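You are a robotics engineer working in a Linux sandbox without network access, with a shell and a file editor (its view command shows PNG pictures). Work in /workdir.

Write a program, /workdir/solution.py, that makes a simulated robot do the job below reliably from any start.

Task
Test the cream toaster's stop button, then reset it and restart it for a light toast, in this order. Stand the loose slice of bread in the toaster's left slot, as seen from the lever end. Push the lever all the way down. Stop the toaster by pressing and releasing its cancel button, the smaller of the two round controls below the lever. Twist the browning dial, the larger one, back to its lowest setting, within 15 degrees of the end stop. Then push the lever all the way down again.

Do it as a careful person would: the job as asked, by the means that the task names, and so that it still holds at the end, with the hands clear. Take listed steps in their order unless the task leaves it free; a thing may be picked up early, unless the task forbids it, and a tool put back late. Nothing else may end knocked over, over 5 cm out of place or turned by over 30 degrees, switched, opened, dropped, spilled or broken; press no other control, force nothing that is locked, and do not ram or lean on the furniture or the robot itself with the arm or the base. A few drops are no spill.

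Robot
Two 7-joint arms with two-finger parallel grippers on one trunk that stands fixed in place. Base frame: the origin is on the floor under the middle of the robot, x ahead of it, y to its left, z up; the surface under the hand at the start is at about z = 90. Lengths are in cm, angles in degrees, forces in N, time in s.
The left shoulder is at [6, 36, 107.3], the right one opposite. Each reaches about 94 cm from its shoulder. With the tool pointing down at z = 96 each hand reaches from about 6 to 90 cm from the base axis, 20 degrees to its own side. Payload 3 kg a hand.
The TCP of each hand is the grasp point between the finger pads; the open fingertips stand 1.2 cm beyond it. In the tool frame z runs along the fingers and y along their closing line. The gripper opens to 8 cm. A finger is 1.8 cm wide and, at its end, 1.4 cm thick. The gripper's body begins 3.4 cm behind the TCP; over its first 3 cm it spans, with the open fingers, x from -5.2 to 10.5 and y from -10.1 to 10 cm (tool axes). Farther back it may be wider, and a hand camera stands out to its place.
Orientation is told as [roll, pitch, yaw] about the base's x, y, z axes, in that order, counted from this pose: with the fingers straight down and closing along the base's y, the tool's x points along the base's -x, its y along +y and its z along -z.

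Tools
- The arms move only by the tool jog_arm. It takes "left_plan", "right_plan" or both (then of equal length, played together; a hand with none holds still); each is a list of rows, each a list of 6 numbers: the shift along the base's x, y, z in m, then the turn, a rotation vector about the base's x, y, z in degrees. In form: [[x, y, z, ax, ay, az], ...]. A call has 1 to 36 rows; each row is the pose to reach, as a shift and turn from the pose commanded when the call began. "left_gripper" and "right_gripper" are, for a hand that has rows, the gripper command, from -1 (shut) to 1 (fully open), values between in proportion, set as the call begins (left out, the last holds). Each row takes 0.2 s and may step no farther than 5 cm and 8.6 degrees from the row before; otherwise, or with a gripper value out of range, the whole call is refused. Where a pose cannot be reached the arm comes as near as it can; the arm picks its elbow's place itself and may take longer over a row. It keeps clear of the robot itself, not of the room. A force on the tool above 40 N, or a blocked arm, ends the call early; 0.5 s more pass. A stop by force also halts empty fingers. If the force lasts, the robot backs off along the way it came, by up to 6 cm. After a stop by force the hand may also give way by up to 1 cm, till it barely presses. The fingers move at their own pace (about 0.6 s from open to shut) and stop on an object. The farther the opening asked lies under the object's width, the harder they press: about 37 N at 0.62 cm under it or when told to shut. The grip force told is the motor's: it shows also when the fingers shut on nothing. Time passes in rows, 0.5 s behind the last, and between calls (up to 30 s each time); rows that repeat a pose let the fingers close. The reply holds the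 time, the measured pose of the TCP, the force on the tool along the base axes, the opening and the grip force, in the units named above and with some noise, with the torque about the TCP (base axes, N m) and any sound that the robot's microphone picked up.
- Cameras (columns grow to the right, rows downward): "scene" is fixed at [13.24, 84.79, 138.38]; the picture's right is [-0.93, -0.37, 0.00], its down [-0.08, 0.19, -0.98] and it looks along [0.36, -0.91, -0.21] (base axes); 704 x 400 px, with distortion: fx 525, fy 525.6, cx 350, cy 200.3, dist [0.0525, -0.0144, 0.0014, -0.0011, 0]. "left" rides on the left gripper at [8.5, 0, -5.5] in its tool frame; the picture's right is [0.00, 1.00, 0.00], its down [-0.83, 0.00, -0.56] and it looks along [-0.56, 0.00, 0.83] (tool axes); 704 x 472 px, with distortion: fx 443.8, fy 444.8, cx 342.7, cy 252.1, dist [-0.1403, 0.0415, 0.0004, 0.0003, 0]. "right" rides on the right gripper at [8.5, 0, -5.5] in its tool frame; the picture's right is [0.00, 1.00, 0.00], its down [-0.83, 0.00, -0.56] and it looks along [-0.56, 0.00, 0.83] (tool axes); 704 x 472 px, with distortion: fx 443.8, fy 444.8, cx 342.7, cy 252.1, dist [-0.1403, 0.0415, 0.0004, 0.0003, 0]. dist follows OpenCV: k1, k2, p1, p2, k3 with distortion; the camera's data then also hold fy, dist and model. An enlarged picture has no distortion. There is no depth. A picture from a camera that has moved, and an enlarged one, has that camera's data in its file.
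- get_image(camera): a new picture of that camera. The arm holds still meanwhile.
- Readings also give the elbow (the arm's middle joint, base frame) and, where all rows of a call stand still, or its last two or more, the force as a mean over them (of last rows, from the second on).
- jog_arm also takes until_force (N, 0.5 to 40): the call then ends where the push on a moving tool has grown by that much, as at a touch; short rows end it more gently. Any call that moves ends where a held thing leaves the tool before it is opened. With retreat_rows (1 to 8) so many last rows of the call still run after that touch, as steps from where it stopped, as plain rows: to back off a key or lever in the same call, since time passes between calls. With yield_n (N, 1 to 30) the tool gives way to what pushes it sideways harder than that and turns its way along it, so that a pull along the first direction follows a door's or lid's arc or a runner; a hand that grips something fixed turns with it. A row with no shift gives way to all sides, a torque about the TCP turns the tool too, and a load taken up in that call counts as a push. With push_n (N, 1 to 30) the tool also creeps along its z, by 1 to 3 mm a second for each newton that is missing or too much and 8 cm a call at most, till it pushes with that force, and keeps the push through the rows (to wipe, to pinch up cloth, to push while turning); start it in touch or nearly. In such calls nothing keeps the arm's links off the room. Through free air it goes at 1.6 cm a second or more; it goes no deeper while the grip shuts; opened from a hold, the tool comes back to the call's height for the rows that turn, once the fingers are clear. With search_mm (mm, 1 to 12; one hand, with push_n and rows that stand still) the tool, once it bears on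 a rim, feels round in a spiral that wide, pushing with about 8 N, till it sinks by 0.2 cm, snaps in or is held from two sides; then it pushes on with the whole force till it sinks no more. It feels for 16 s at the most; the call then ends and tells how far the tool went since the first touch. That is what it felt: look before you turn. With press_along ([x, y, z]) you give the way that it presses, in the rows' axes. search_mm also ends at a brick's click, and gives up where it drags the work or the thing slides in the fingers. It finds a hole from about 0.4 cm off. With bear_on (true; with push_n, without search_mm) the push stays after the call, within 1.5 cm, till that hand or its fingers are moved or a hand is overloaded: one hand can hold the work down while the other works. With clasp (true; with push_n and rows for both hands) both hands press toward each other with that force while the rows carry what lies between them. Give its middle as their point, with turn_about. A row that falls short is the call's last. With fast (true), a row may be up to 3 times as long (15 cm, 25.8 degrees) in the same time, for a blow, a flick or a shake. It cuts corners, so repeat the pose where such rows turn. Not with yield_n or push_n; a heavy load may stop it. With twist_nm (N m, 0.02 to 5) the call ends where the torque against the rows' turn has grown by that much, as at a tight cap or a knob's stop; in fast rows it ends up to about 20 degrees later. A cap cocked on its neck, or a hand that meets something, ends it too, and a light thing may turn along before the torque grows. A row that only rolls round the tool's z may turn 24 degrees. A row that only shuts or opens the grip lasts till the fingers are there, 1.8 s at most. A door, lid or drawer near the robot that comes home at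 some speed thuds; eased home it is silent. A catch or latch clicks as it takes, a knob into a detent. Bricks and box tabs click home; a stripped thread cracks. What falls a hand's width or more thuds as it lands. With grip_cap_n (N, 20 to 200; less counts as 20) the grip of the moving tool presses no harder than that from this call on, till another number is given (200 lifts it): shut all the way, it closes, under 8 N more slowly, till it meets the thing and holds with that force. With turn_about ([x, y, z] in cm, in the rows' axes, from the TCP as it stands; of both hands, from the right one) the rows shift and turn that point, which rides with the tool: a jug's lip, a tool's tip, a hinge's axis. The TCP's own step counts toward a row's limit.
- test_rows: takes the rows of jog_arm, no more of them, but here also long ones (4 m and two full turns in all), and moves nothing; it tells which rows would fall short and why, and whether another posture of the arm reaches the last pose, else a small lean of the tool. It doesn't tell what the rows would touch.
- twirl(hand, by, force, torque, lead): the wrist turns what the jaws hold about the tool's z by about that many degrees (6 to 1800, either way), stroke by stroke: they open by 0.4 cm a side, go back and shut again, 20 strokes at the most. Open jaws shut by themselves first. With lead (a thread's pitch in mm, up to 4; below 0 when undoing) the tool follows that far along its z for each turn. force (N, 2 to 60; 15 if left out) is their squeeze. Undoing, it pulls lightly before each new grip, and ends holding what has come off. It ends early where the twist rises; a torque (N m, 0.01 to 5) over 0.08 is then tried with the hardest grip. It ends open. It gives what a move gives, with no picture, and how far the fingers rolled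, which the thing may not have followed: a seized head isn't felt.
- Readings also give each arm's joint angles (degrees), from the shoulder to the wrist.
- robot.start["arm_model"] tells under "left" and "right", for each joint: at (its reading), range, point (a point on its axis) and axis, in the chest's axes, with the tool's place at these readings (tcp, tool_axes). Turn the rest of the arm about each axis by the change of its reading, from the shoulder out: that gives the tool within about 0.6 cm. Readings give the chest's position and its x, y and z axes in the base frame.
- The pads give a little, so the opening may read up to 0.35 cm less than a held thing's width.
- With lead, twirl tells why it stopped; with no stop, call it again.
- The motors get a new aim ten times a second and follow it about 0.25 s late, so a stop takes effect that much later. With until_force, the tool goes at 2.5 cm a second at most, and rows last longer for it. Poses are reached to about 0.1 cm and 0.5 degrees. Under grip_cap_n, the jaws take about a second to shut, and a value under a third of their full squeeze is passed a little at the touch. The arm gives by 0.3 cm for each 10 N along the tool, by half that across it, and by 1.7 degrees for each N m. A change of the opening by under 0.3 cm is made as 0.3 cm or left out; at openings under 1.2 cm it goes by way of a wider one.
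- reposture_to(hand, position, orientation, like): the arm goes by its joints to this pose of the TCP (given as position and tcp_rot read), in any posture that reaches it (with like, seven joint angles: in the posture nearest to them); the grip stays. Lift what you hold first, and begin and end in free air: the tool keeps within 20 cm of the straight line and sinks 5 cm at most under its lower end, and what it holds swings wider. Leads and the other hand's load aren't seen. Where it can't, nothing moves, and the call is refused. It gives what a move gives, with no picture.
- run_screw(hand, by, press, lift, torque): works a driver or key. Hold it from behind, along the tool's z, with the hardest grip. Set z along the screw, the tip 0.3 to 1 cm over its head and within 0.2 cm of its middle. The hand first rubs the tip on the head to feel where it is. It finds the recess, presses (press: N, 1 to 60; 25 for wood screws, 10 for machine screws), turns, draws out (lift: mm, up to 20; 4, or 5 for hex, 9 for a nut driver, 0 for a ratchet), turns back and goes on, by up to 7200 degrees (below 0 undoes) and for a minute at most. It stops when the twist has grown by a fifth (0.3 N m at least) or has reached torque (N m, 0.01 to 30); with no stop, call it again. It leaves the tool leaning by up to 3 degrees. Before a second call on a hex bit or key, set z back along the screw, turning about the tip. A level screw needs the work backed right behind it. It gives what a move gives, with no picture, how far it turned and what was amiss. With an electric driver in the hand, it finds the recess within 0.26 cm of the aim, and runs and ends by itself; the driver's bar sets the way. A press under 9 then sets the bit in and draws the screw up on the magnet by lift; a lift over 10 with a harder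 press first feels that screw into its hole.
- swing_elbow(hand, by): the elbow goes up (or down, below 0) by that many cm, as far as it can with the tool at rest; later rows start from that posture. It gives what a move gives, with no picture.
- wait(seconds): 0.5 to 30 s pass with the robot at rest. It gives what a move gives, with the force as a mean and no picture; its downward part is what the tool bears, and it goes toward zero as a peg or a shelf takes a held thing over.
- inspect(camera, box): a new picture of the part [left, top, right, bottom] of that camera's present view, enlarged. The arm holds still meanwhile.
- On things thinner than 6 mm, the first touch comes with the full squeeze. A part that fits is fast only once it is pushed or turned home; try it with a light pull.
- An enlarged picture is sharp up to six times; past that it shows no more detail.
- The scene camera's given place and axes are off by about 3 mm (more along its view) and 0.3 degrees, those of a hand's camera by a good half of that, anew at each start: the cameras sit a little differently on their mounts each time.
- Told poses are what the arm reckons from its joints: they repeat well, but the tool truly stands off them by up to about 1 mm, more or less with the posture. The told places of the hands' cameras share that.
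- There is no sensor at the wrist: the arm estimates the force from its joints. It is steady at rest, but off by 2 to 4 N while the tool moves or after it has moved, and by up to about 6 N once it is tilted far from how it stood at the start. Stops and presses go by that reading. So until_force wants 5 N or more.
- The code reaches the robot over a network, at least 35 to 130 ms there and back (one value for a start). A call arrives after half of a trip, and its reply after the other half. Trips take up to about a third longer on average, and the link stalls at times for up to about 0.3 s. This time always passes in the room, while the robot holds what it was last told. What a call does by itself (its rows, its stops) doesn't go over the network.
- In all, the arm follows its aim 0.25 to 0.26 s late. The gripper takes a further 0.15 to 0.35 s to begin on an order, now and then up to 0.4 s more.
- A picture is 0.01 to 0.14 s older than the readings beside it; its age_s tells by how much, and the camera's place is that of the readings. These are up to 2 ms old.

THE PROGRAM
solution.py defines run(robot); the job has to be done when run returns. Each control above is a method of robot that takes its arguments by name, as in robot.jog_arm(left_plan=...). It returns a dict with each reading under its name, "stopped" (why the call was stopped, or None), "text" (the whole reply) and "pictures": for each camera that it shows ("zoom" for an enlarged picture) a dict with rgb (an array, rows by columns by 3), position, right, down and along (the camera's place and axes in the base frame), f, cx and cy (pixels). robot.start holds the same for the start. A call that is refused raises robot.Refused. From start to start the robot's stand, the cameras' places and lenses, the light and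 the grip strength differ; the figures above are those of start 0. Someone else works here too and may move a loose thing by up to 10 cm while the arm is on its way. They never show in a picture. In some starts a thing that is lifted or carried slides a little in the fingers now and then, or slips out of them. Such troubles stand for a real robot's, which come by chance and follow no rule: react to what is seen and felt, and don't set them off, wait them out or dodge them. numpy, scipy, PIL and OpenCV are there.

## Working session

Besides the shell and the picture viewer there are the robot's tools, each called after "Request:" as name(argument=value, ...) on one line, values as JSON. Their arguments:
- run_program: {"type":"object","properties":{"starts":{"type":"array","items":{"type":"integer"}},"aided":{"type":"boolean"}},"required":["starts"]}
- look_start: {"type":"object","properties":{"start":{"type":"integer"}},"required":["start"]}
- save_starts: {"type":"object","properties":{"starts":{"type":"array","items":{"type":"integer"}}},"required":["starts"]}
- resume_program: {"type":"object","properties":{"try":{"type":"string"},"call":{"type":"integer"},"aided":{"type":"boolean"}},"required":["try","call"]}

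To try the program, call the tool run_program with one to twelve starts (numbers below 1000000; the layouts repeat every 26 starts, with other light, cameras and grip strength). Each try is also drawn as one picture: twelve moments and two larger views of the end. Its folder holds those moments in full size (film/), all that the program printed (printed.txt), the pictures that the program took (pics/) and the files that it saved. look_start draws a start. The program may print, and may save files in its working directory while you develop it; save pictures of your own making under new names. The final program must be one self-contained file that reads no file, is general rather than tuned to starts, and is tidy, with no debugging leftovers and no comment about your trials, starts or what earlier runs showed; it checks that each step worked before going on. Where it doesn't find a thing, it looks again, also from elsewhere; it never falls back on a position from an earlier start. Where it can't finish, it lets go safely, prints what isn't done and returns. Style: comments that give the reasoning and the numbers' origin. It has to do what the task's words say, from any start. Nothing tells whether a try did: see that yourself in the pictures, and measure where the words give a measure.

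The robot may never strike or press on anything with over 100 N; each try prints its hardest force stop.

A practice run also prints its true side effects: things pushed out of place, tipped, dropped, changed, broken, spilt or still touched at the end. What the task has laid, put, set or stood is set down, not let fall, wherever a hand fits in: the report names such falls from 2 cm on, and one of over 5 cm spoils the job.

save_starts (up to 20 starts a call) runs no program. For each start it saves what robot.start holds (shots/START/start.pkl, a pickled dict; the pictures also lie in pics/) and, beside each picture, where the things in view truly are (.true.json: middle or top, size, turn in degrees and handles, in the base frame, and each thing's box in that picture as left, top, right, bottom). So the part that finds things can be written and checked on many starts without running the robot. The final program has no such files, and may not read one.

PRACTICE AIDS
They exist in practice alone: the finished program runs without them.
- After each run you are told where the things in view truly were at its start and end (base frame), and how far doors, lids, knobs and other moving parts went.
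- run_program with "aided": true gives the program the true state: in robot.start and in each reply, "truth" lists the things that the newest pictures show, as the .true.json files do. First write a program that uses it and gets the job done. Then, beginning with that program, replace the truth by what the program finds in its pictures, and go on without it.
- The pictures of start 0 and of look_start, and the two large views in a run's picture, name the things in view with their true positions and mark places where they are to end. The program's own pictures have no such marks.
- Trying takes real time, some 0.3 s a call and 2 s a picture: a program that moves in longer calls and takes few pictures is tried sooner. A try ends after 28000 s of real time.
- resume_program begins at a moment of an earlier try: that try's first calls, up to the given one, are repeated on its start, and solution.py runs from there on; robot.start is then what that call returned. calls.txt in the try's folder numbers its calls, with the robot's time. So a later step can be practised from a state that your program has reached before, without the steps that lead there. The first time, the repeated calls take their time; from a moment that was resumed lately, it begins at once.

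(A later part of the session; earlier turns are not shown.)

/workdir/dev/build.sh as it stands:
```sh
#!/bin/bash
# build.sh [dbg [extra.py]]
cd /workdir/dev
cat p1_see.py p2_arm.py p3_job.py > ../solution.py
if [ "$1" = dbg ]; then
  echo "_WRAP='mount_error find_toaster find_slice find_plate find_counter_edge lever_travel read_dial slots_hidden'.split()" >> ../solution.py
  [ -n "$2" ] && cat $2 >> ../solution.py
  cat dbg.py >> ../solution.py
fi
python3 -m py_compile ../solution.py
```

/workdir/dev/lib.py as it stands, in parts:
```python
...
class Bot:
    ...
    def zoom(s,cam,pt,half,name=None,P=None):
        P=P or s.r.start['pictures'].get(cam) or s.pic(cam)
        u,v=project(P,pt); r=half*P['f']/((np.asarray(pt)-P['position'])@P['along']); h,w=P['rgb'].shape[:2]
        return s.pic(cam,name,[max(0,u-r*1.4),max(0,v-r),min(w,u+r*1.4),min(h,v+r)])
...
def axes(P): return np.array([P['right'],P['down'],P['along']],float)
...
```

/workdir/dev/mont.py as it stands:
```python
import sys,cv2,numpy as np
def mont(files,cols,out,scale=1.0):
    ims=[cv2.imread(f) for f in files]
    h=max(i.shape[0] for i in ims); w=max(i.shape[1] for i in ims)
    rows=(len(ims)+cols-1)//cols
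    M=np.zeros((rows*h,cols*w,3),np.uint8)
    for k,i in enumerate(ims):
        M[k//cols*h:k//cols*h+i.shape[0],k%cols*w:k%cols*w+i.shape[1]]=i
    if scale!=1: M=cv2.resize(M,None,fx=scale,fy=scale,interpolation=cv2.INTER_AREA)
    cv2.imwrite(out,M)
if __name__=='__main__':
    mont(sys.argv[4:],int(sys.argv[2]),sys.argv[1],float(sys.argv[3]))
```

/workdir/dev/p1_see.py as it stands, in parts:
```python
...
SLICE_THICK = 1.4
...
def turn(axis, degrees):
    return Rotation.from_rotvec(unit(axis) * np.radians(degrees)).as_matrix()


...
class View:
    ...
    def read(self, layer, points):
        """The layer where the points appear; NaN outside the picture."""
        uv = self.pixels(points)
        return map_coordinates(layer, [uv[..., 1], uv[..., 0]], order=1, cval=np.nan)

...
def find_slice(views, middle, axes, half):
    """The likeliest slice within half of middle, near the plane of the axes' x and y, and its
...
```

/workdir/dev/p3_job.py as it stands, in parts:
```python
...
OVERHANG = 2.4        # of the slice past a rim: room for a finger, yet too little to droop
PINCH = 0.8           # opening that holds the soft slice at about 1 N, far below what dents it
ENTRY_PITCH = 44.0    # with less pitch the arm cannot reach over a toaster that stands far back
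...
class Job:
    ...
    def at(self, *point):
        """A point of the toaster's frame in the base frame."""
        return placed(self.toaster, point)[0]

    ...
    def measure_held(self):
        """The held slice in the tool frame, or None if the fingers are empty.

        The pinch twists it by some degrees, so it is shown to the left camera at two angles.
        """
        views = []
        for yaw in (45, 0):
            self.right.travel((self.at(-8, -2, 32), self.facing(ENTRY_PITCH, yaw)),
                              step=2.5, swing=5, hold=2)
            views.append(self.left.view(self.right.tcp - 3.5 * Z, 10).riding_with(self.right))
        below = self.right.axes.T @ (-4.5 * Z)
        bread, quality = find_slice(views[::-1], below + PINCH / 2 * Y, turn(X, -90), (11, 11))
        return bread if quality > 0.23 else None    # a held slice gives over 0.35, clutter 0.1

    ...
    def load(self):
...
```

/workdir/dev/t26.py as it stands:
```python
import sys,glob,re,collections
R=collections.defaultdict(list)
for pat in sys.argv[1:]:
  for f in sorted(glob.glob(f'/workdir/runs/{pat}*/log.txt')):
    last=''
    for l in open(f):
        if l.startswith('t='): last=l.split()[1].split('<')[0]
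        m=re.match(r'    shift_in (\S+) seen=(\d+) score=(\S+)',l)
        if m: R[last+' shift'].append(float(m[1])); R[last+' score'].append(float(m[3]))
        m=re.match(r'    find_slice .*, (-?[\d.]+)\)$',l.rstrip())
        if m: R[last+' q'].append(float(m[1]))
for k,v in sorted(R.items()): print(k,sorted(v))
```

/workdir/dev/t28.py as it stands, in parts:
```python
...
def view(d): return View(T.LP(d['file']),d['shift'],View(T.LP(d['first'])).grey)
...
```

Request:
run_program(starts=[31,33,34,36], aided=true)

```text
start 31: the program ran to its end; ended at 110 s after 58 calls; force stops 0; side effects: toaster lever was not taken as far as it goes; picture: runs/024_start31/film.png
truly, at the start (base frame, cm): slice of bread middle [57.9, -35.0, 91.7]; toaster lever middle [83.1, -10.0, 102.6], slid to -0.0 (shut 0.0, open 7.6); toaster cancel button middle [72.5, -7.0, 93.8], slid to -0.0 (shut 0.0, open 0.2); toaster browning dial middle [72.2, -13.0, 93.8], turned to 100.0 degrees (shut 0.0, open 250.0); kernel cup middle [56.4, 15.2, 93.0], turned -120.0 degrees; popper hood middle [89.6, 40.0, 117.5], turned to -0.0 degrees (shut 0.0, open 105.0); popcorn bowl middle [68.0, 40.0, 95.0], turned -90.0 degrees; popper switch middle [84.8, 34.3, 95.0], slid to -0.0 (shut 0.0, open 0.2)
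truly, at the end (base frame, cm): slice of bread middle [62.3, -6.0, 90.7]; toaster lever middle [83.1, -10.0, 102.6], slid to -0.0 (shut 0.0, open 7.6); toaster cancel button middle [72.5, -7.0, 93.8], slid to -0.0 (shut 0.0, open 0.2); toaster browning dial middle [72.2, -13.0, 93.8], turned to 100.0 degrees (shut 0.0, open 250.0); toaster middle [86.2, -10.0, 99.5], turned -90.0 degrees; pie plate middle [58.0, -35.0, 91.2], turned -90.0 degrees; pan cupboard drawer middle [64.4, -15.2, 74.7], slid to 0.0 (shut 0.0, open 37.4)
truly, parts that move: toaster lever slides from 0 (shut) to 76 (open) mm: -0 at the start, -0 to -0 on the way, -0 at the end; toaster cancel button slides from 0 (shut) to 2 (open) mm: -0 at the start, -0 to -0 on the way, -0 at the end; toaster browning dial turns from 0 (shut) to 250 (open) degrees: 100 at the start, 100 to 100 on the way, 100 at the end; popper hood turns from 0 (shut) to 105 (open) degrees: -0 at the start, -0 to -0 on the way, -0 at the end; popper switch slides from 0 (shut) to 2 (open) mm: -0 at the start, -0 to -0 on the way, -0 at the end; pan cupboard drawer slides from 0 (shut) to 374 (open) mm: 0 at the start, 0 to 0 on the way, 0 at the end
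0.8 pinched gap 0.76 grip 0.35
0.8 lifted gap 0.76 grip 0.2
held (array([ 2.67, -0.23,  4.23]), array([ 0.04,  1.  , -0.09]))
0.8 shaken gap 0.76 grip 0.05
held None
(np.float64(0.09999999999999987), np.False_)

start 33: the program ran to its end; ended at 114 s after 60 calls; force stops 0; side effects: toaster lever was not taken as far as it goes; picture: runs/024_start33/film.png
truly, at the start (base frame, cm): slice of bread middle [57.9, -30.0, 91.7]; toaster lever middle [83.1, -5.0, 102.6], slid to -0.0 (shut 0.0, open 7.6); toaster cancel button middle [72.5, -2.0, 93.8], slid to -0.0 (shut 0.0, open 0.2); toaster browning dial middle [72.2, -8.0, 93.8], turned to 100.0 degrees (shut 0.0, open 250.0); pie plate middle [58.0, -30.0, 91.2], turned -90.0 degrees; kernel cup middle [56.4, 20.2, 93.0], turned -120.0 degrees; bag of bread middle [87.7, -45.2, 96.3], turned -80.0 degrees
truly, at the end (base frame, cm): slice of bread middle [83.8, -2.3, 107.0]; toaster lever middle [83.1, -5.0, 102.6], slid to -0.0 (shut 0.0, open 7.6); toaster cancel button middle [72.5, -2.0, 93.8], slid to -0.0 (shut 0.0, open 0.2); toaster browning dial middle [72.2, -8.0, 93.8], turned to 100.0 degrees (shut 0.0, open 250.0); toaster middle [86.2, -5.0, 99.5], turned -90.0 degrees; pie plate middle [58.0, -30.0, 91.2], turned -90.0 degrees; kernel cup middle [56.4, 20.2, 93.0], turned -120.0 degrees; popper hood middle [89.6, 45.0, 117.5], turned to -0.0 degrees (shut 0.0, open 105.0); pan cupboard drawer middle [64.4, -10.2, 74.7], slid to 0.0 (shut 0.0, open 37.4)
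truly, parts that move: toaster lever slides from 0 (shut) to 76 (open) mm: -0 at the start, -0 to -0 on the way, -0 at the end; toaster cancel button slides from 0 (shut) to 2 (open) mm: -0 at the start, -0 to -0 on the way, -0 at the end; toaster browning dial turns from 0 (shut) to 250 (open) degrees: 100 at the start, 100 to 100 on the way, 100 at the end; popper hood turns from 0 (shut) to 105 (open) degrees: -0 at the start, -0 to -0 on the way, -0 at the end; pan cupboard drawer slides from 0 (shut) to 374 (open) mm: 0 at the start, 0 to 0 on the way, 0 at the end; popper switch slides from 0 (shut) to 2 (open) mm: -0 at the start, -0 to -0 on the way, -0 at the end
0.65 pinched gap 0.63 grip 1.92
0.65 lifted gap 0.62 grip 1.47
held (array([ 1.83, -0.04,  4.21]), array([ 0.07,  0.99, -0.14]))
0.65 shaken gap 0.62 grip 1.27
held (array([ 2.16, -0.06,  4.28]), array([ 0.04,  0.99, -0.11]))
(np.float64(0.19999999999999984), np.True_)

start 34: the program ran to its end; ended at 110 s after 61 calls; force stops 0; side effects: toaster lever was not taken as far as it goes; picture: runs/024_start34/film.png
truly, at the start (base frame, cm): slice of bread middle [57.9, -35.0, 91.7]; toaster lever middle [83.1, -10.0, 102.6], slid to -0.0 (shut 0.0, open 7.6); toaster cancel button middle [72.5, -7.0, 93.8], slid to -0.0 (shut 0.0, open 0.2); toaster browning dial middle [72.2, -13.0, 93.8], turned to 100.0 degrees (shut 0.0, open 250.0); kernel cup middle [56.4, 15.2, 93.0], turned -120.0 degrees; pie plate middle [58.0, -35.0, 91.2], turned -90.0 degrees; popcorn bowl middle [68.0, 40.0, 95.0], turned -90.0 degrees
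truly, at the end (base frame, cm): slice of bread middle [84.0, -6.6, 107.0]; toaster lever middle [83.1, -10.0, 102.6], slid to -0.0 (shut 0.0, open 7.6); toaster cancel button middle [72.5, -7.0, 93.8], slid to -0.0 (shut 0.0, open 0.2); toaster browning dial middle [72.2, -13.0, 93.8], turned to 100.0 degrees (shut 0.0, open 250.0); toaster middle [86.2, -10.0, 99.5], turned -90.0 degrees; pie plate middle [58.0, -35.0, 91.2], turned -90.0 degrees; kernel cup middle [56.4, 15.2, 93.0], turned -120.0 degrees; popper hood middle [89.6, 40.0, 117.5], turned to -0.0 degrees (shut 0.0, open 105.0); pan cupboard drawer middle [64.4, -15.2, 74.7], slid to 0.0 (shut 0.0, open 37.4)
truly, parts that move: toaster lever slides from 0 (shut) to 76 (open) mm: -0 at the start, -0 to -0 on the way, -0 at the end; toaster cancel button slides from 0 (shut) to 2 (open) mm: -0 at the start, -0 to -0 on the way, -0 at the end; toaster browning dial turns from 0 (shut) to 250 (open) degrees: 100 at the start, 100 to 100 on the way, 100 at the end; popper hood turns from 0 (shut) to 105 (open) degrees: -0 at the start, -0 to -0 on the way, -0 at the end; pan cupboard drawer slides from 0 (shut) to 374 (open) mm: 0 at the start, 0 to 0 on the way, 0 at the end; popper switch slides from 0 (shut) to 2 (open) mm: -0 at the start, -0 to -0 on the way, -0 at the end
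0.5 pinched gap 0.51 grip 2.12
0.5 lifted gap 0.51 grip 1.9
held (array([ 1.91, -0.09,  4.62]), array([ 0.09,  0.99, -0.1 ]))
0.5 shaken gap 0.51 grip 2.0
held (array([ 2.  , -0.03,  4.61]), array([ 0.1 ,  0.99, -0.13]))
(np.float64(0.19999999999999984), np.True_)

start 36: the program ran to its end; ended at 107 s after 60 calls; force stops 0; side effects: toaster lever was not taken as far as it goes; picture: runs/024_start36/film.png
truly, at the start (base frame, cm): slice of bread middle [57.9, -30.0, 91.7]; toaster lever middle [83.1, -5.0, 102.6], slid to -0.0 (shut 0.0, open 7.6); toaster cancel button middle [72.5, -2.0, 93.8], slid to -0.0 (shut 0.0, open 0.2); toaster browning dial middle [72.2, -8.0, 93.8], turned to 100.0 degrees (shut 0.0, open 250.0); kernel cup middle [56.4, 20.2, 93.0], turned -120.0 degrees; pie plate middle [58.0, -30.0, 91.2], turned -90.0 degrees
truly, at the end (base frame, cm): slice of bread middle [83.8, -1.6, 107.0]; toaster lever middle [83.1, -5.0, 102.6], slid to -0.0 (shut 0.0, open 7.6); toaster cancel button middle [72.5, -2.0, 93.8], slid to -0.0 (shut 0.0, open 0.2); toaster browning dial middle [72.2, -8.0, 93.8], turned to 100.0 degrees (shut 0.0, open 250.0); toaster middle [86.2, -5.0, 99.5], turned -90.0 degrees; pie plate middle [58.0, -30.0, 91.2], turned -90.0 degrees; kernel cup middle [56.4, 20.2, 93.0], turned -120.0 degrees; popper hood middle [89.6, 45.0, 117.5], turned to -0.0 degrees (shut 0.0, open 105.0); pan cupboard drawer middle [64.4, -10.2, 74.7], slid to 0.0 (shut 0.0, open 37.4)
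truly, parts that move: toaster lever slides from 0 (shut) to 76 (open) mm: -0 at the start, -0 to -0 on the way, -0 at the end; toaster cancel button slides from 0 (shut) to 2 (open) mm: -0 at the start, -0 to -0 on the way, -0 at the end; toaster browning dial turns from 0 (shut) to 250 (open) degrees: 100 at the start, 100 to 100 on the way, 100 at the end; popper hood turns from 0 (shut) to 105 (open) degrees: -0 at the start, -0 to -0 on the way, -0 at the end; pan cupboard drawer slides from 0 (shut) to 374 (open) mm: 0 at the start, 0 to 0 on the way, 0 at the end; popper switch slides from 0 (shut) to 2 (open) mm: -0 at the start, -0 to -0 on the way, -0 at the end
0.35 pinched gap 0.44 grip 2.98
0.35 lifted gap 0.43 grip 2.65
held (array([ 1.79, -0.17,  4.44]), array([ 0.09,  0.99, -0.11]))
0.35 shaken gap 0.43 grip 2.43
held (array([ 1.81, -0.06,  4.44]), array([ 0.08,  0.99, -0.15]))
(np.float64(0.2999999999999998), np.True_)
```

```bash
cd /workdir/dev; python3 - <<'EOF'
def sub(f, a, b):
    s=open(f).read(); assert s.count(a)==1,(f,a,s.count(a)); open(f,'w').write(s.replace(a,b))
sub('p3_job.py','PINCH = 0.8           # opening that holds the soft slice at about 1 N, far below what dents it',
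 'PINCH = 0.5           # opening that holds the soft slice at 2 N, far below the 7 N that dent it')
sub('p3_job.py','''        below = self.right.axes.T @ (-4.5 * Z)
        bread, quality = find_slice(views[::-1], below + PINCH / 2 * Y, turn(X, -90), (11, 11))
''','''        face = self.right.axes.T @ (-4.5 * Z) + SLICE_THICK / 2 * Y     # it hangs from its edge
        bread, quality = find_slice(views[::-1], face, turn(X, -90), (11, 11))
''')
EOF
ls ../runs/024_start34/pics/*.png | tail -7; python3 mont.py m1.png 3 0.8 $(ls ../runs/024_start34/pics/*zoom.png | tail -2) $(ls ../runs/024_start34/pics/*left.png | tail -1) $(ls ../runs/024_start36/pics/*zoom.png | tail -2) $(ls ../runs/024_start36/pics/*left.png | tail -1); python3 t26.py 024
```

```text
../runs/024_start34/pics/061_zoom.png
../runs/024_start34/pics/064_zoom.png
../runs/024_start34/pics/066_zoom.png
../runs/024_start34/pics/067_left.png
../runs/024_start34/pics/070_left.png
../runs/024_start34/pics/077_right.png
../runs/024_start34/pics/078_left.png
insert_slice score [0.52, 0.53, 0.54]
insert_slice shift [0.22, 0.27, 0.3]
look_down q [0.68, 0.72, 0.74, 0.75, 0.75, 0.76, 0.77, 0.79]
measure_held q [0.09, 0.09, 0.54, 0.55, 0.55, 0.55, 0.6, 0.61, 0.61, 0.61, 0.61, 0.62]
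push_slice score [0.71, 0.73, 0.74, 0.76]
push_slice shift [0.24, 0.35, 0.36, 0.4]
scoop_slice score [0.75, 0.76, 0.77, 0.78]
scoop_slice shift [0.22, 0.3, 0.36, 0.42]
side_view q [0.46, 0.7, 0.7, 0.7]
```

View /workdir/dev/m1.png

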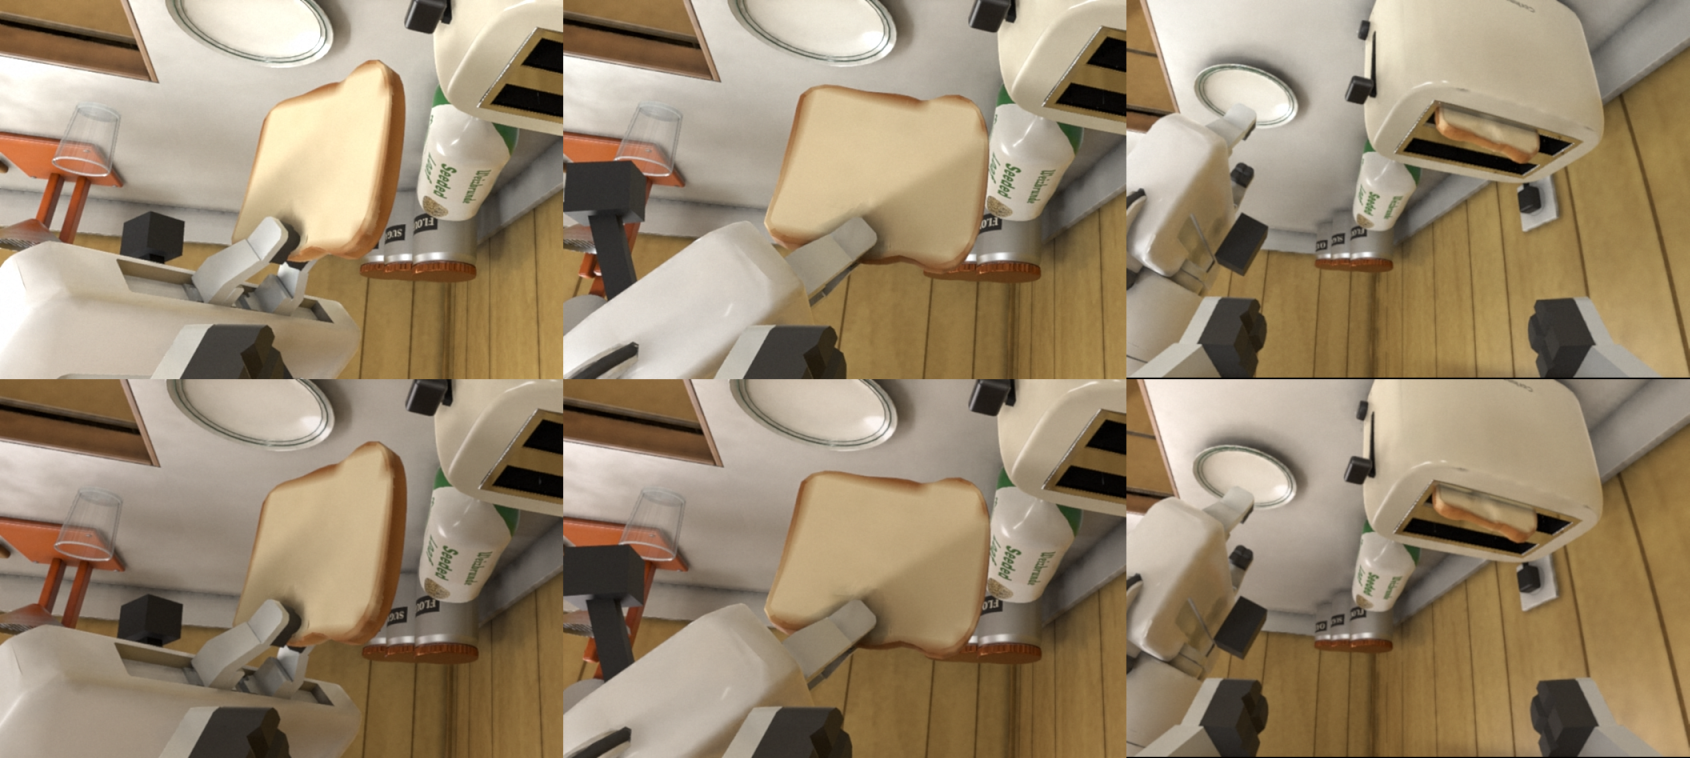

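```bash
cd /workdir/dev; python3 - <<'EOF'
import cv2,glob,numpy as np
o=[]
for r,k in (('022_start34',None),('024_start33',-1),('024_start34',-1),('024_start36',-1)):
    fs=sorted(glob.glob(f'../runs/{r}/pics/*left.png'))
    f=fs[k] if k else [x for x in fs if '040' in x][0]
    im=cv2.imread(f)[100:230,360:550][::-1,::-1]
    o.append(cv2.resize(im,None,fx=4,fy=4,interpolation=cv2.INTER_CUBIC))
cv2.imwrite('m1.png',np.vstack([np.hstack(o[:2]),np.hstack(o[2:])]))
EOF
```

```text
Traceback (most recent call last):
  File "<stdin>", line 5, in <module>
IndexError: list index out of range
```

View /workdir/dev/m1.png

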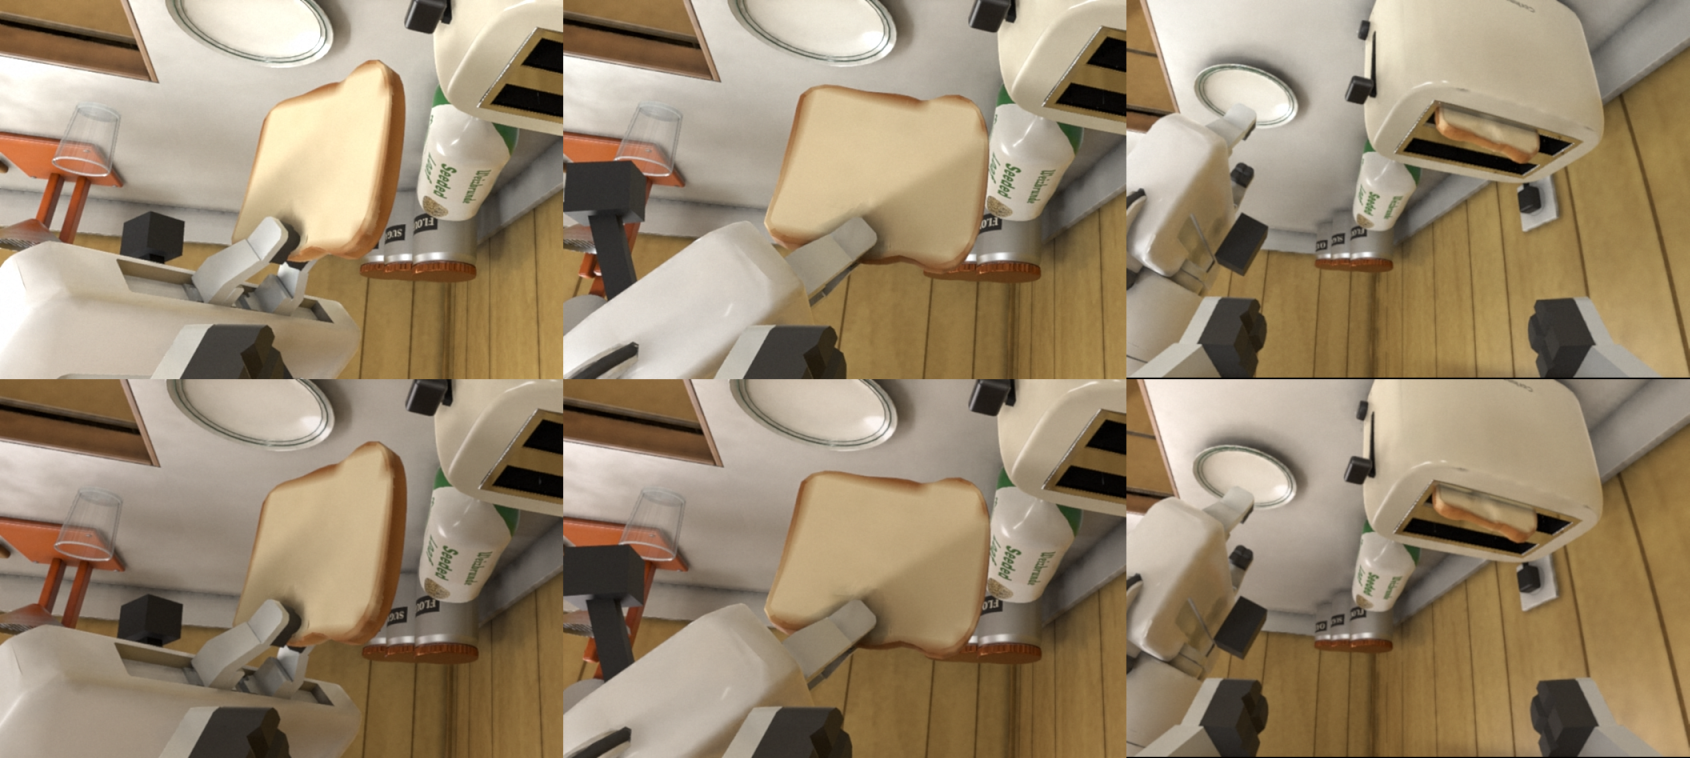

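```bash
cd /workdir/dev; python3 - <<'EOF'
import cv2,glob,numpy as np
o=[]
for r,k in (('022_start34',3),('024_start33',-1),('024_start34',-1),('024_start36',-1)):
    fs=[f for f in sorted(glob.glob(f'../runs/{r}/pics/*left.png')) if '/000' not in f]
    im=cv2.imread(fs[k])[100:230,360:550][::-1,::-1]
    o.append(cv2.resize(im,None,fx=4,fy=4,interpolation=cv2.INTER_CUBIC))
cv2.imwrite('m2.png',np.vstack([np.hstack(o[:2]),np.hstack(o[2:])]))
EOF
```

```text
(no output)
```

View /workdir/dev/m2.png

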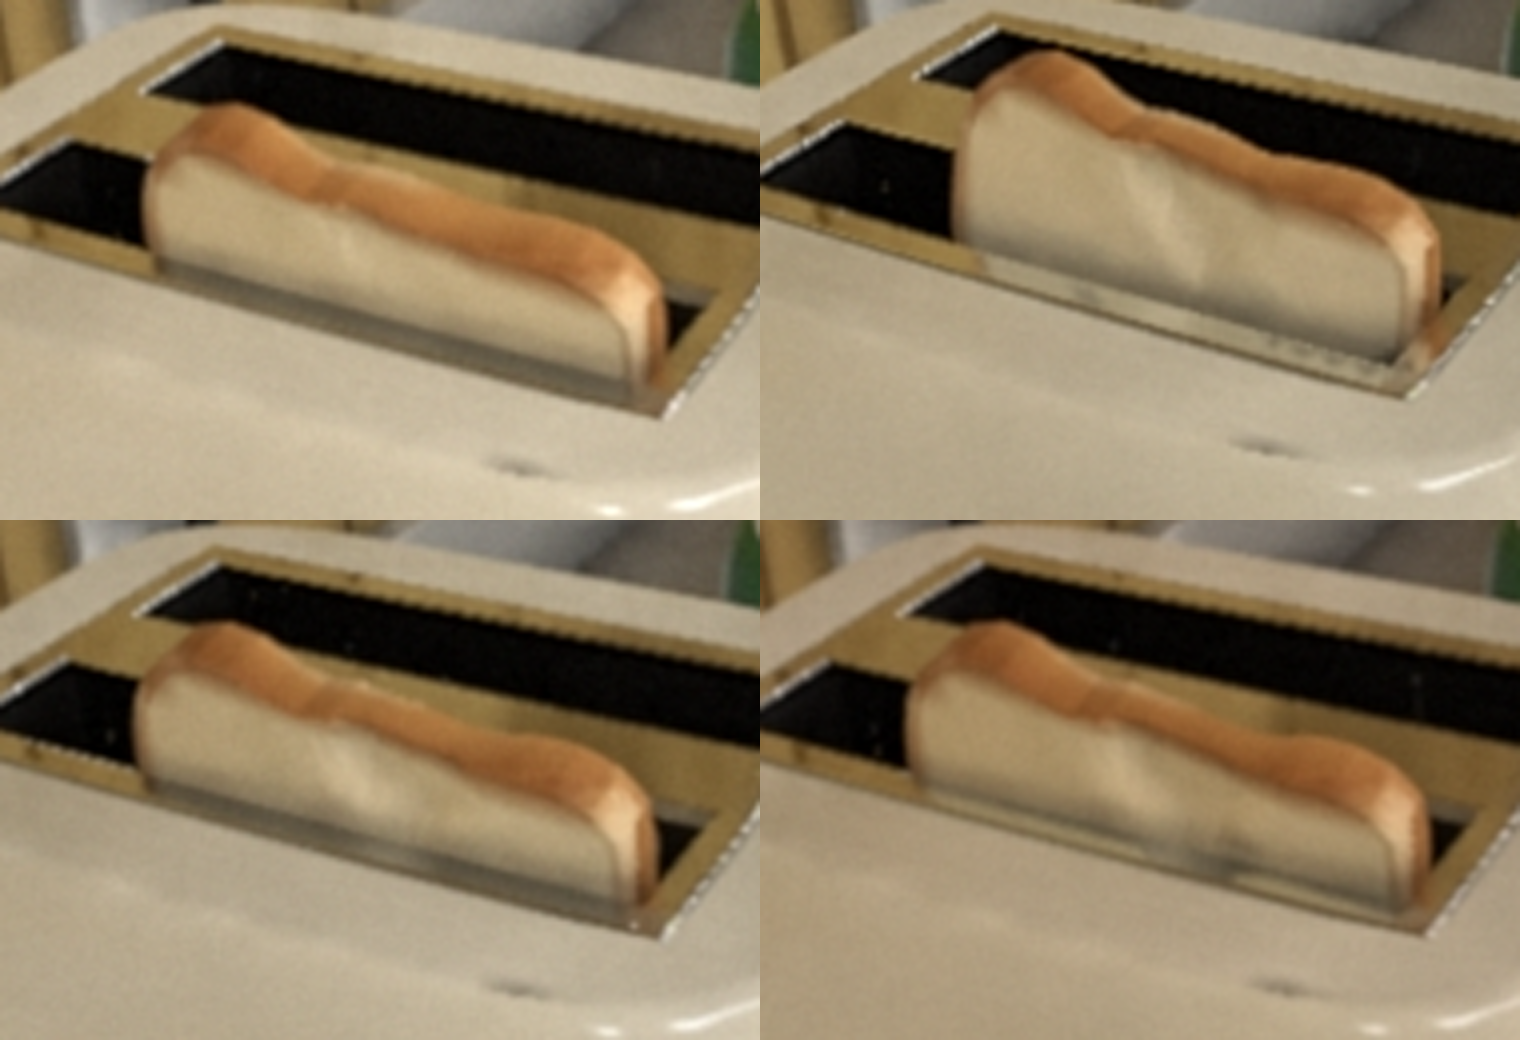

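```bash
cd /workdir/dev; ls ../runs/024_start34; cat > x4.py <<'EOF'

# ---- practice: does the mark of the pinch fade (dev only)
def run(robot):
    global PINCH
    PINCH = {61.95: 0.0, 47.79: 0.6, 49.88: 0.5, 54.65: 0.25}[round(robot.start['left_position'][0], 2)]
    job = Job(robot); R = job.right
    g = R.grip
    def grip(gap, **k):
        g(gap, **k)
        if gap == PINCH:
            f = [robot.wait(seconds=0.5) for _ in range(4)]
            print(PINCH, 'gap', np.mean([r['right_finger_gap'] for r in f]).round(2), 'grip', np.mean([r['right_grip_force'] for r in f]).round(2))
    R.grip = grip
    job.load()
    for t in (0.5, 15, 30):
        robot.wait(seconds=t); job.left.view(job.at(11, 2.8, 21), 7)
EOF
./build.sh dbg x4.py
```

```text
calls.txt
film
film.png
log.txt
pics
printed.txt
solution.py
```

Request:
run_program(starts=[31,33,34,36], aided=true)

```text
start 31: the program ran to its end; ended at 118 s after 42 calls; force stops 0; side effects: toaster lever was not taken as far as it goes; picture: runs/025_start31/film.png
truly, at the start (base frame, cm): slice of bread middle [57.9, -35.0, 91.7]; toaster lever middle [83.1, -10.0, 102.6], slid to -0.0 (shut 0.0, open 7.6); toaster cancel button middle [72.5, -7.0, 93.8], slid to -0.0 (shut 0.0, open 0.2); toaster browning dial middle [72.2, -13.0, 93.8], turned to 100.0 degrees (shut 0.0, open 250.0); kernel cup middle [56.4, 15.2, 93.0], turned -120.0 degrees; popper hood middle [89.6, 40.0, 117.5], turned to -0.0 degrees (shut 0.0, open 105.0); popcorn bowl middle [68.0, 40.0, 95.0], turned -90.0 degrees; popper switch middle [84.8, 34.3, 95.0], slid to -0.0 (shut 0.0, open 0.2)
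truly, at the end (base frame, cm): slice of bread middle [83.9, -7.7, 107.0]; toaster lever middle [83.1, -10.0, 102.6], slid to -0.0 (shut 0.0, open 7.6); toaster cancel button middle [72.5, -7.0, 93.8], slid to -0.0 (shut 0.0, open 0.2); toaster browning dial middle [72.2, -13.0, 93.8], turned to 100.0 degrees (shut 0.0, open 250.0); toaster middle [86.2, -10.0, 99.5], turned -90.0 degrees; pie plate middle [58.0, -35.0, 91.2], turned -90.0 degrees; pan cupboard drawer middle [64.4, -15.2, 74.7], slid to 0.0 (shut 0.0, open 37.4)
truly, parts that move: toaster lever slides from 0 (shut) to 76 (open) mm: -0 at the start, -0 to -0 on the way, -0 at the end; toaster cancel button slides from 0 (shut) to 2 (open) mm: -0 at the start, -0 to -0 on the way, -0 at the end; toaster browning dial turns from 0 (shut) to 250 (open) degrees: 100 at the start, 100 to 100 on the way, 100 at the end; popper hood turns from 0 (shut) to 105 (open) degrees: -0 at the start, -0 to -0 on the way, -0 at the end; popper switch slides from 0 (shut) to 2 (open) mm: -0 at the start, -0 to -0 on the way, -0 at the end; pan cupboard drawer slides from 0 (shut) to 374 (open) mm: 0 at the start, 0 to 0 on the way, 0 at the end
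0.0 gap 0.14 grip 24.12

start 33: the program ran to its end; ended at 122 s after 42 calls; force stops 0; side effects: toaster lever was not taken as far as it goes; picture: runs/025_start33/film.png
truly, at the start (base frame, cm): slice of bread middle [57.9, -30.0, 91.7]; toaster lever middle [83.1, -5.0, 102.6], slid to -0.0 (shut 0.0, open 7.6); toaster cancel button middle [72.5, -2.0, 93.8], slid to -0.0 (shut 0.0, open 0.2); toaster browning dial middle [72.2, -8.0, 93.8], turned to 100.0 degrees (shut 0.0, open 250.0); pie plate middle [58.0, -30.0, 91.2], turned -90.0 degrees; kernel cup middle [56.4, 20.2, 93.0], turned -120.0 degrees; bag of bread middle [87.7, -45.2, 96.3], turned -80.0 degrees
truly, at the end (base frame, cm): slice of bread middle [84.0, -1.5, 107.0]; toaster lever middle [83.1, -5.0, 102.6], slid to -0.0 (shut 0.0, open 7.6); toaster cancel button middle [72.5, -2.0, 93.8], slid to -0.0 (shut 0.0, open 0.2); toaster browning dial middle [72.2, -8.0, 93.8], turned to 100.0 degrees (shut 0.0, open 250.0); toaster middle [86.2, -5.0, 99.5], turned -90.0 degrees; pie plate middle [58.0, -30.0, 91.2], turned -90.0 degrees; kernel cup middle [56.4, 20.2, 93.0], turned -120.0 degrees; popper hood middle [89.6, 45.0, 117.5], turned to -0.0 degrees (shut 0.0, open 105.0); pan cupboard drawer middle [64.4, -10.2, 74.7], slid to 0.0 (shut 0.0, open 37.4)
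truly, parts that move: toaster lever slides from 0 (shut) to 76 (open) mm: -0 at the start, -0 to -0 on the way, -0 at the end; toaster cancel button slides from 0 (shut) to 2 (open) mm: -0 at the start, -0 to -0 on the way, -0 at the end; toaster browning dial turns from 0 (shut) to 250 (open) degrees: 100 at the start, 100 to 100 on the way, 100 at the end; popper hood turns from 0 (shut) to 105 (open) degrees: -0 at the start, -0 to -0 on the way, -0 at the end; pan cupboard drawer slides from 0 (shut) to 374 (open) mm: 0 at the start, 0 to 0 on the way, 0 at the end; popper switch slides from 0 (shut) to 2 (open) mm: -0 at the start, -0 to -0 on the way, -0 at the end
0.6 gap 0.62 grip 1.55

start 34: the program ran to its end; ended at 122 s after 43 calls; force stops 0; side effects: toaster lever was not taken as far as it goes; picture: runs/025_start34/film.png
truly, at the start (base frame, cm): slice of bread middle [57.9, -35.0, 91.7]; toaster lever middle [83.1, -10.0, 102.6], slid to -0.0 (shut 0.0, open 7.6); toaster cancel button middle [72.5, -7.0, 93.8], slid to -0.0 (shut 0.0, open 0.2); toaster browning dial middle [72.2, -13.0, 93.8], turned to 100.0 degrees (shut 0.0, open 250.0); kernel cup middle [56.4, 15.2, 93.0], turned -120.0 degrees; pie plate middle [58.0, -35.0, 91.2], turned -90.0 degrees; popcorn bowl middle [68.0, 40.0, 95.0], turned -90.0 degrees
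truly, at the end (base frame, cm): slice of bread middle [83.9, -6.6, 107.0]; toaster lever middle [83.1, -10.0, 102.6], slid to -0.0 (shut 0.0, open 7.6); toaster cancel button middle [72.5, -7.0, 93.8], slid to -0.0 (shut 0.0, open 0.2); toaster browning dial middle [72.2, -13.0, 93.8], turned to 100.0 degrees (shut 0.0, open 250.0); toaster middle [86.2, -10.0, 99.5], turned -90.0 degrees; pie plate middle [58.0, -35.0, 91.2], turned -90.0 degrees; kernel cup middle [56.4, 15.2, 93.0], turned -120.0 degrees; popper hood middle [89.6, 40.0, 117.5], turned to -0.0 degrees (shut 0.0, open 105.0); pan cupboard drawer middle [64.4, -15.2, 74.7], slid to 0.0 (shut 0.0, open 37.4)
truly, parts that move: toaster lever slides from 0 (shut) to 76 (open) mm: -0 at the start, -0 to -0 on the way, -0 at the end; toaster cancel button slides from 0 (shut) to 2 (open) mm: -0 at the start, -0 to -0 on the way, -0 at the end; toaster browning dial turns from 0 (shut) to 250 (open) degrees: 100 at the start, 100 to 100 on the way, 100 at the end; popper hood turns from 0 (shut) to 105 (open) degrees: -0 at the start, -0 to -0 on the way, -0 at the end; pan cupboard drawer slides from 0 (shut) to 374 (open) mm: 0 at the start, 0 to 0 on the way, 0 at the end; popper switch slides from 0 (shut) to 2 (open) mm: -0 at the start, -0 to -0 on the way, -0 at the end
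0.5 gap 0.52 grip 2.15

start 36: the program ran to its end; ended at 118 s after 42 calls; force stops 0; side effects: toaster lever was not taken as far as it goes; picture: runs/025_start36/film.png
truly, at the start (base frame, cm): slice of bread middle [57.9, -30.0, 91.7]; toaster lever middle [83.1, -5.0, 102.6], slid to -0.0 (shut 0.0, open 7.6); toaster cancel button middle [72.5, -2.0, 93.8], slid to -0.0 (shut 0.0, open 0.2); toaster browning dial middle [72.2, -8.0, 93.8], turned to 100.0 degrees (shut 0.0, open 250.0); kernel cup middle [56.4, 20.2, 93.0], turned -120.0 degrees; pie plate middle [58.0, -30.0, 91.2], turned -90.0 degrees
truly, at the end (base frame, cm): slice of bread middle [83.9, -2.1, 107.0]; toaster lever middle [83.1, -5.0, 102.6], slid to -0.0 (shut 0.0, open 7.6); toaster cancel button middle [72.5, -2.0, 93.8], slid to -0.0 (shut 0.0, open 0.2); toaster browning dial middle [72.2, -8.0, 93.8], turned to 100.0 degrees (shut 0.0, open 250.0); toaster middle [86.2, -5.0, 99.5], turned -90.0 degrees; pie plate middle [58.0, -30.0, 91.2], turned -90.0 degrees; kernel cup middle [56.4, 20.2, 93.0], turned -120.0 degrees; popper hood middle [89.6, 45.0, 117.5], turned to -0.0 degrees (shut 0.0, open 105.0); pan cupboard drawer middle [64.4, -10.2, 74.7], slid to 0.0 (shut 0.0, open 37.4)
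truly, parts that move: toaster lever slides from 0 (shut) to 76 (open) mm: -0 at the start, -0 to -0 on the way, -0 at the end; toaster cancel button slides from 0 (shut) to 2 (open) mm: -0 at the start, -0 to -0 on the way, -0 at the end; toaster browning dial turns from 0 (shut) to 250 (open) degrees: 100 at the start, 100 to 100 on the way, 100 at the end; popper hood turns from 0 (shut) to 105 (open) degrees: -0 at the start, -0 to -0 on the way, -0 at the end; pan cupboard drawer slides from 0 (shut) to 374 (open) mm: 0 at the start, 0 to 0 on the way, 0 at the end; popper switch slides from 0 (shut) to 2 (open) mm: -0 at the start, -0 to -0 on the way, -0 at the end
0.25 gap 0.38 grip 2.92
```

```bash
cd /workdir/dev; python3 - <<'EOF'
import cv2,glob,numpy as np
rows=[]
for r in ('025_start33','025_start34','025_start36','025_start31'):
    fs=sorted(glob.glob(f'../runs/{r}/pics/*zoom.png'))[-3:]
    ims=[cv2.imread(f)[::-1,::-1] for f in fs]
    rows.append(np.hstack([cv2.resize(i[i.shape[0]//5:-i.shape[0]//5],(520,300)) for i in ims]))
cv2.imwrite('m2.png',np.vstack(rows))
EOF
```

```text
(no output)
```

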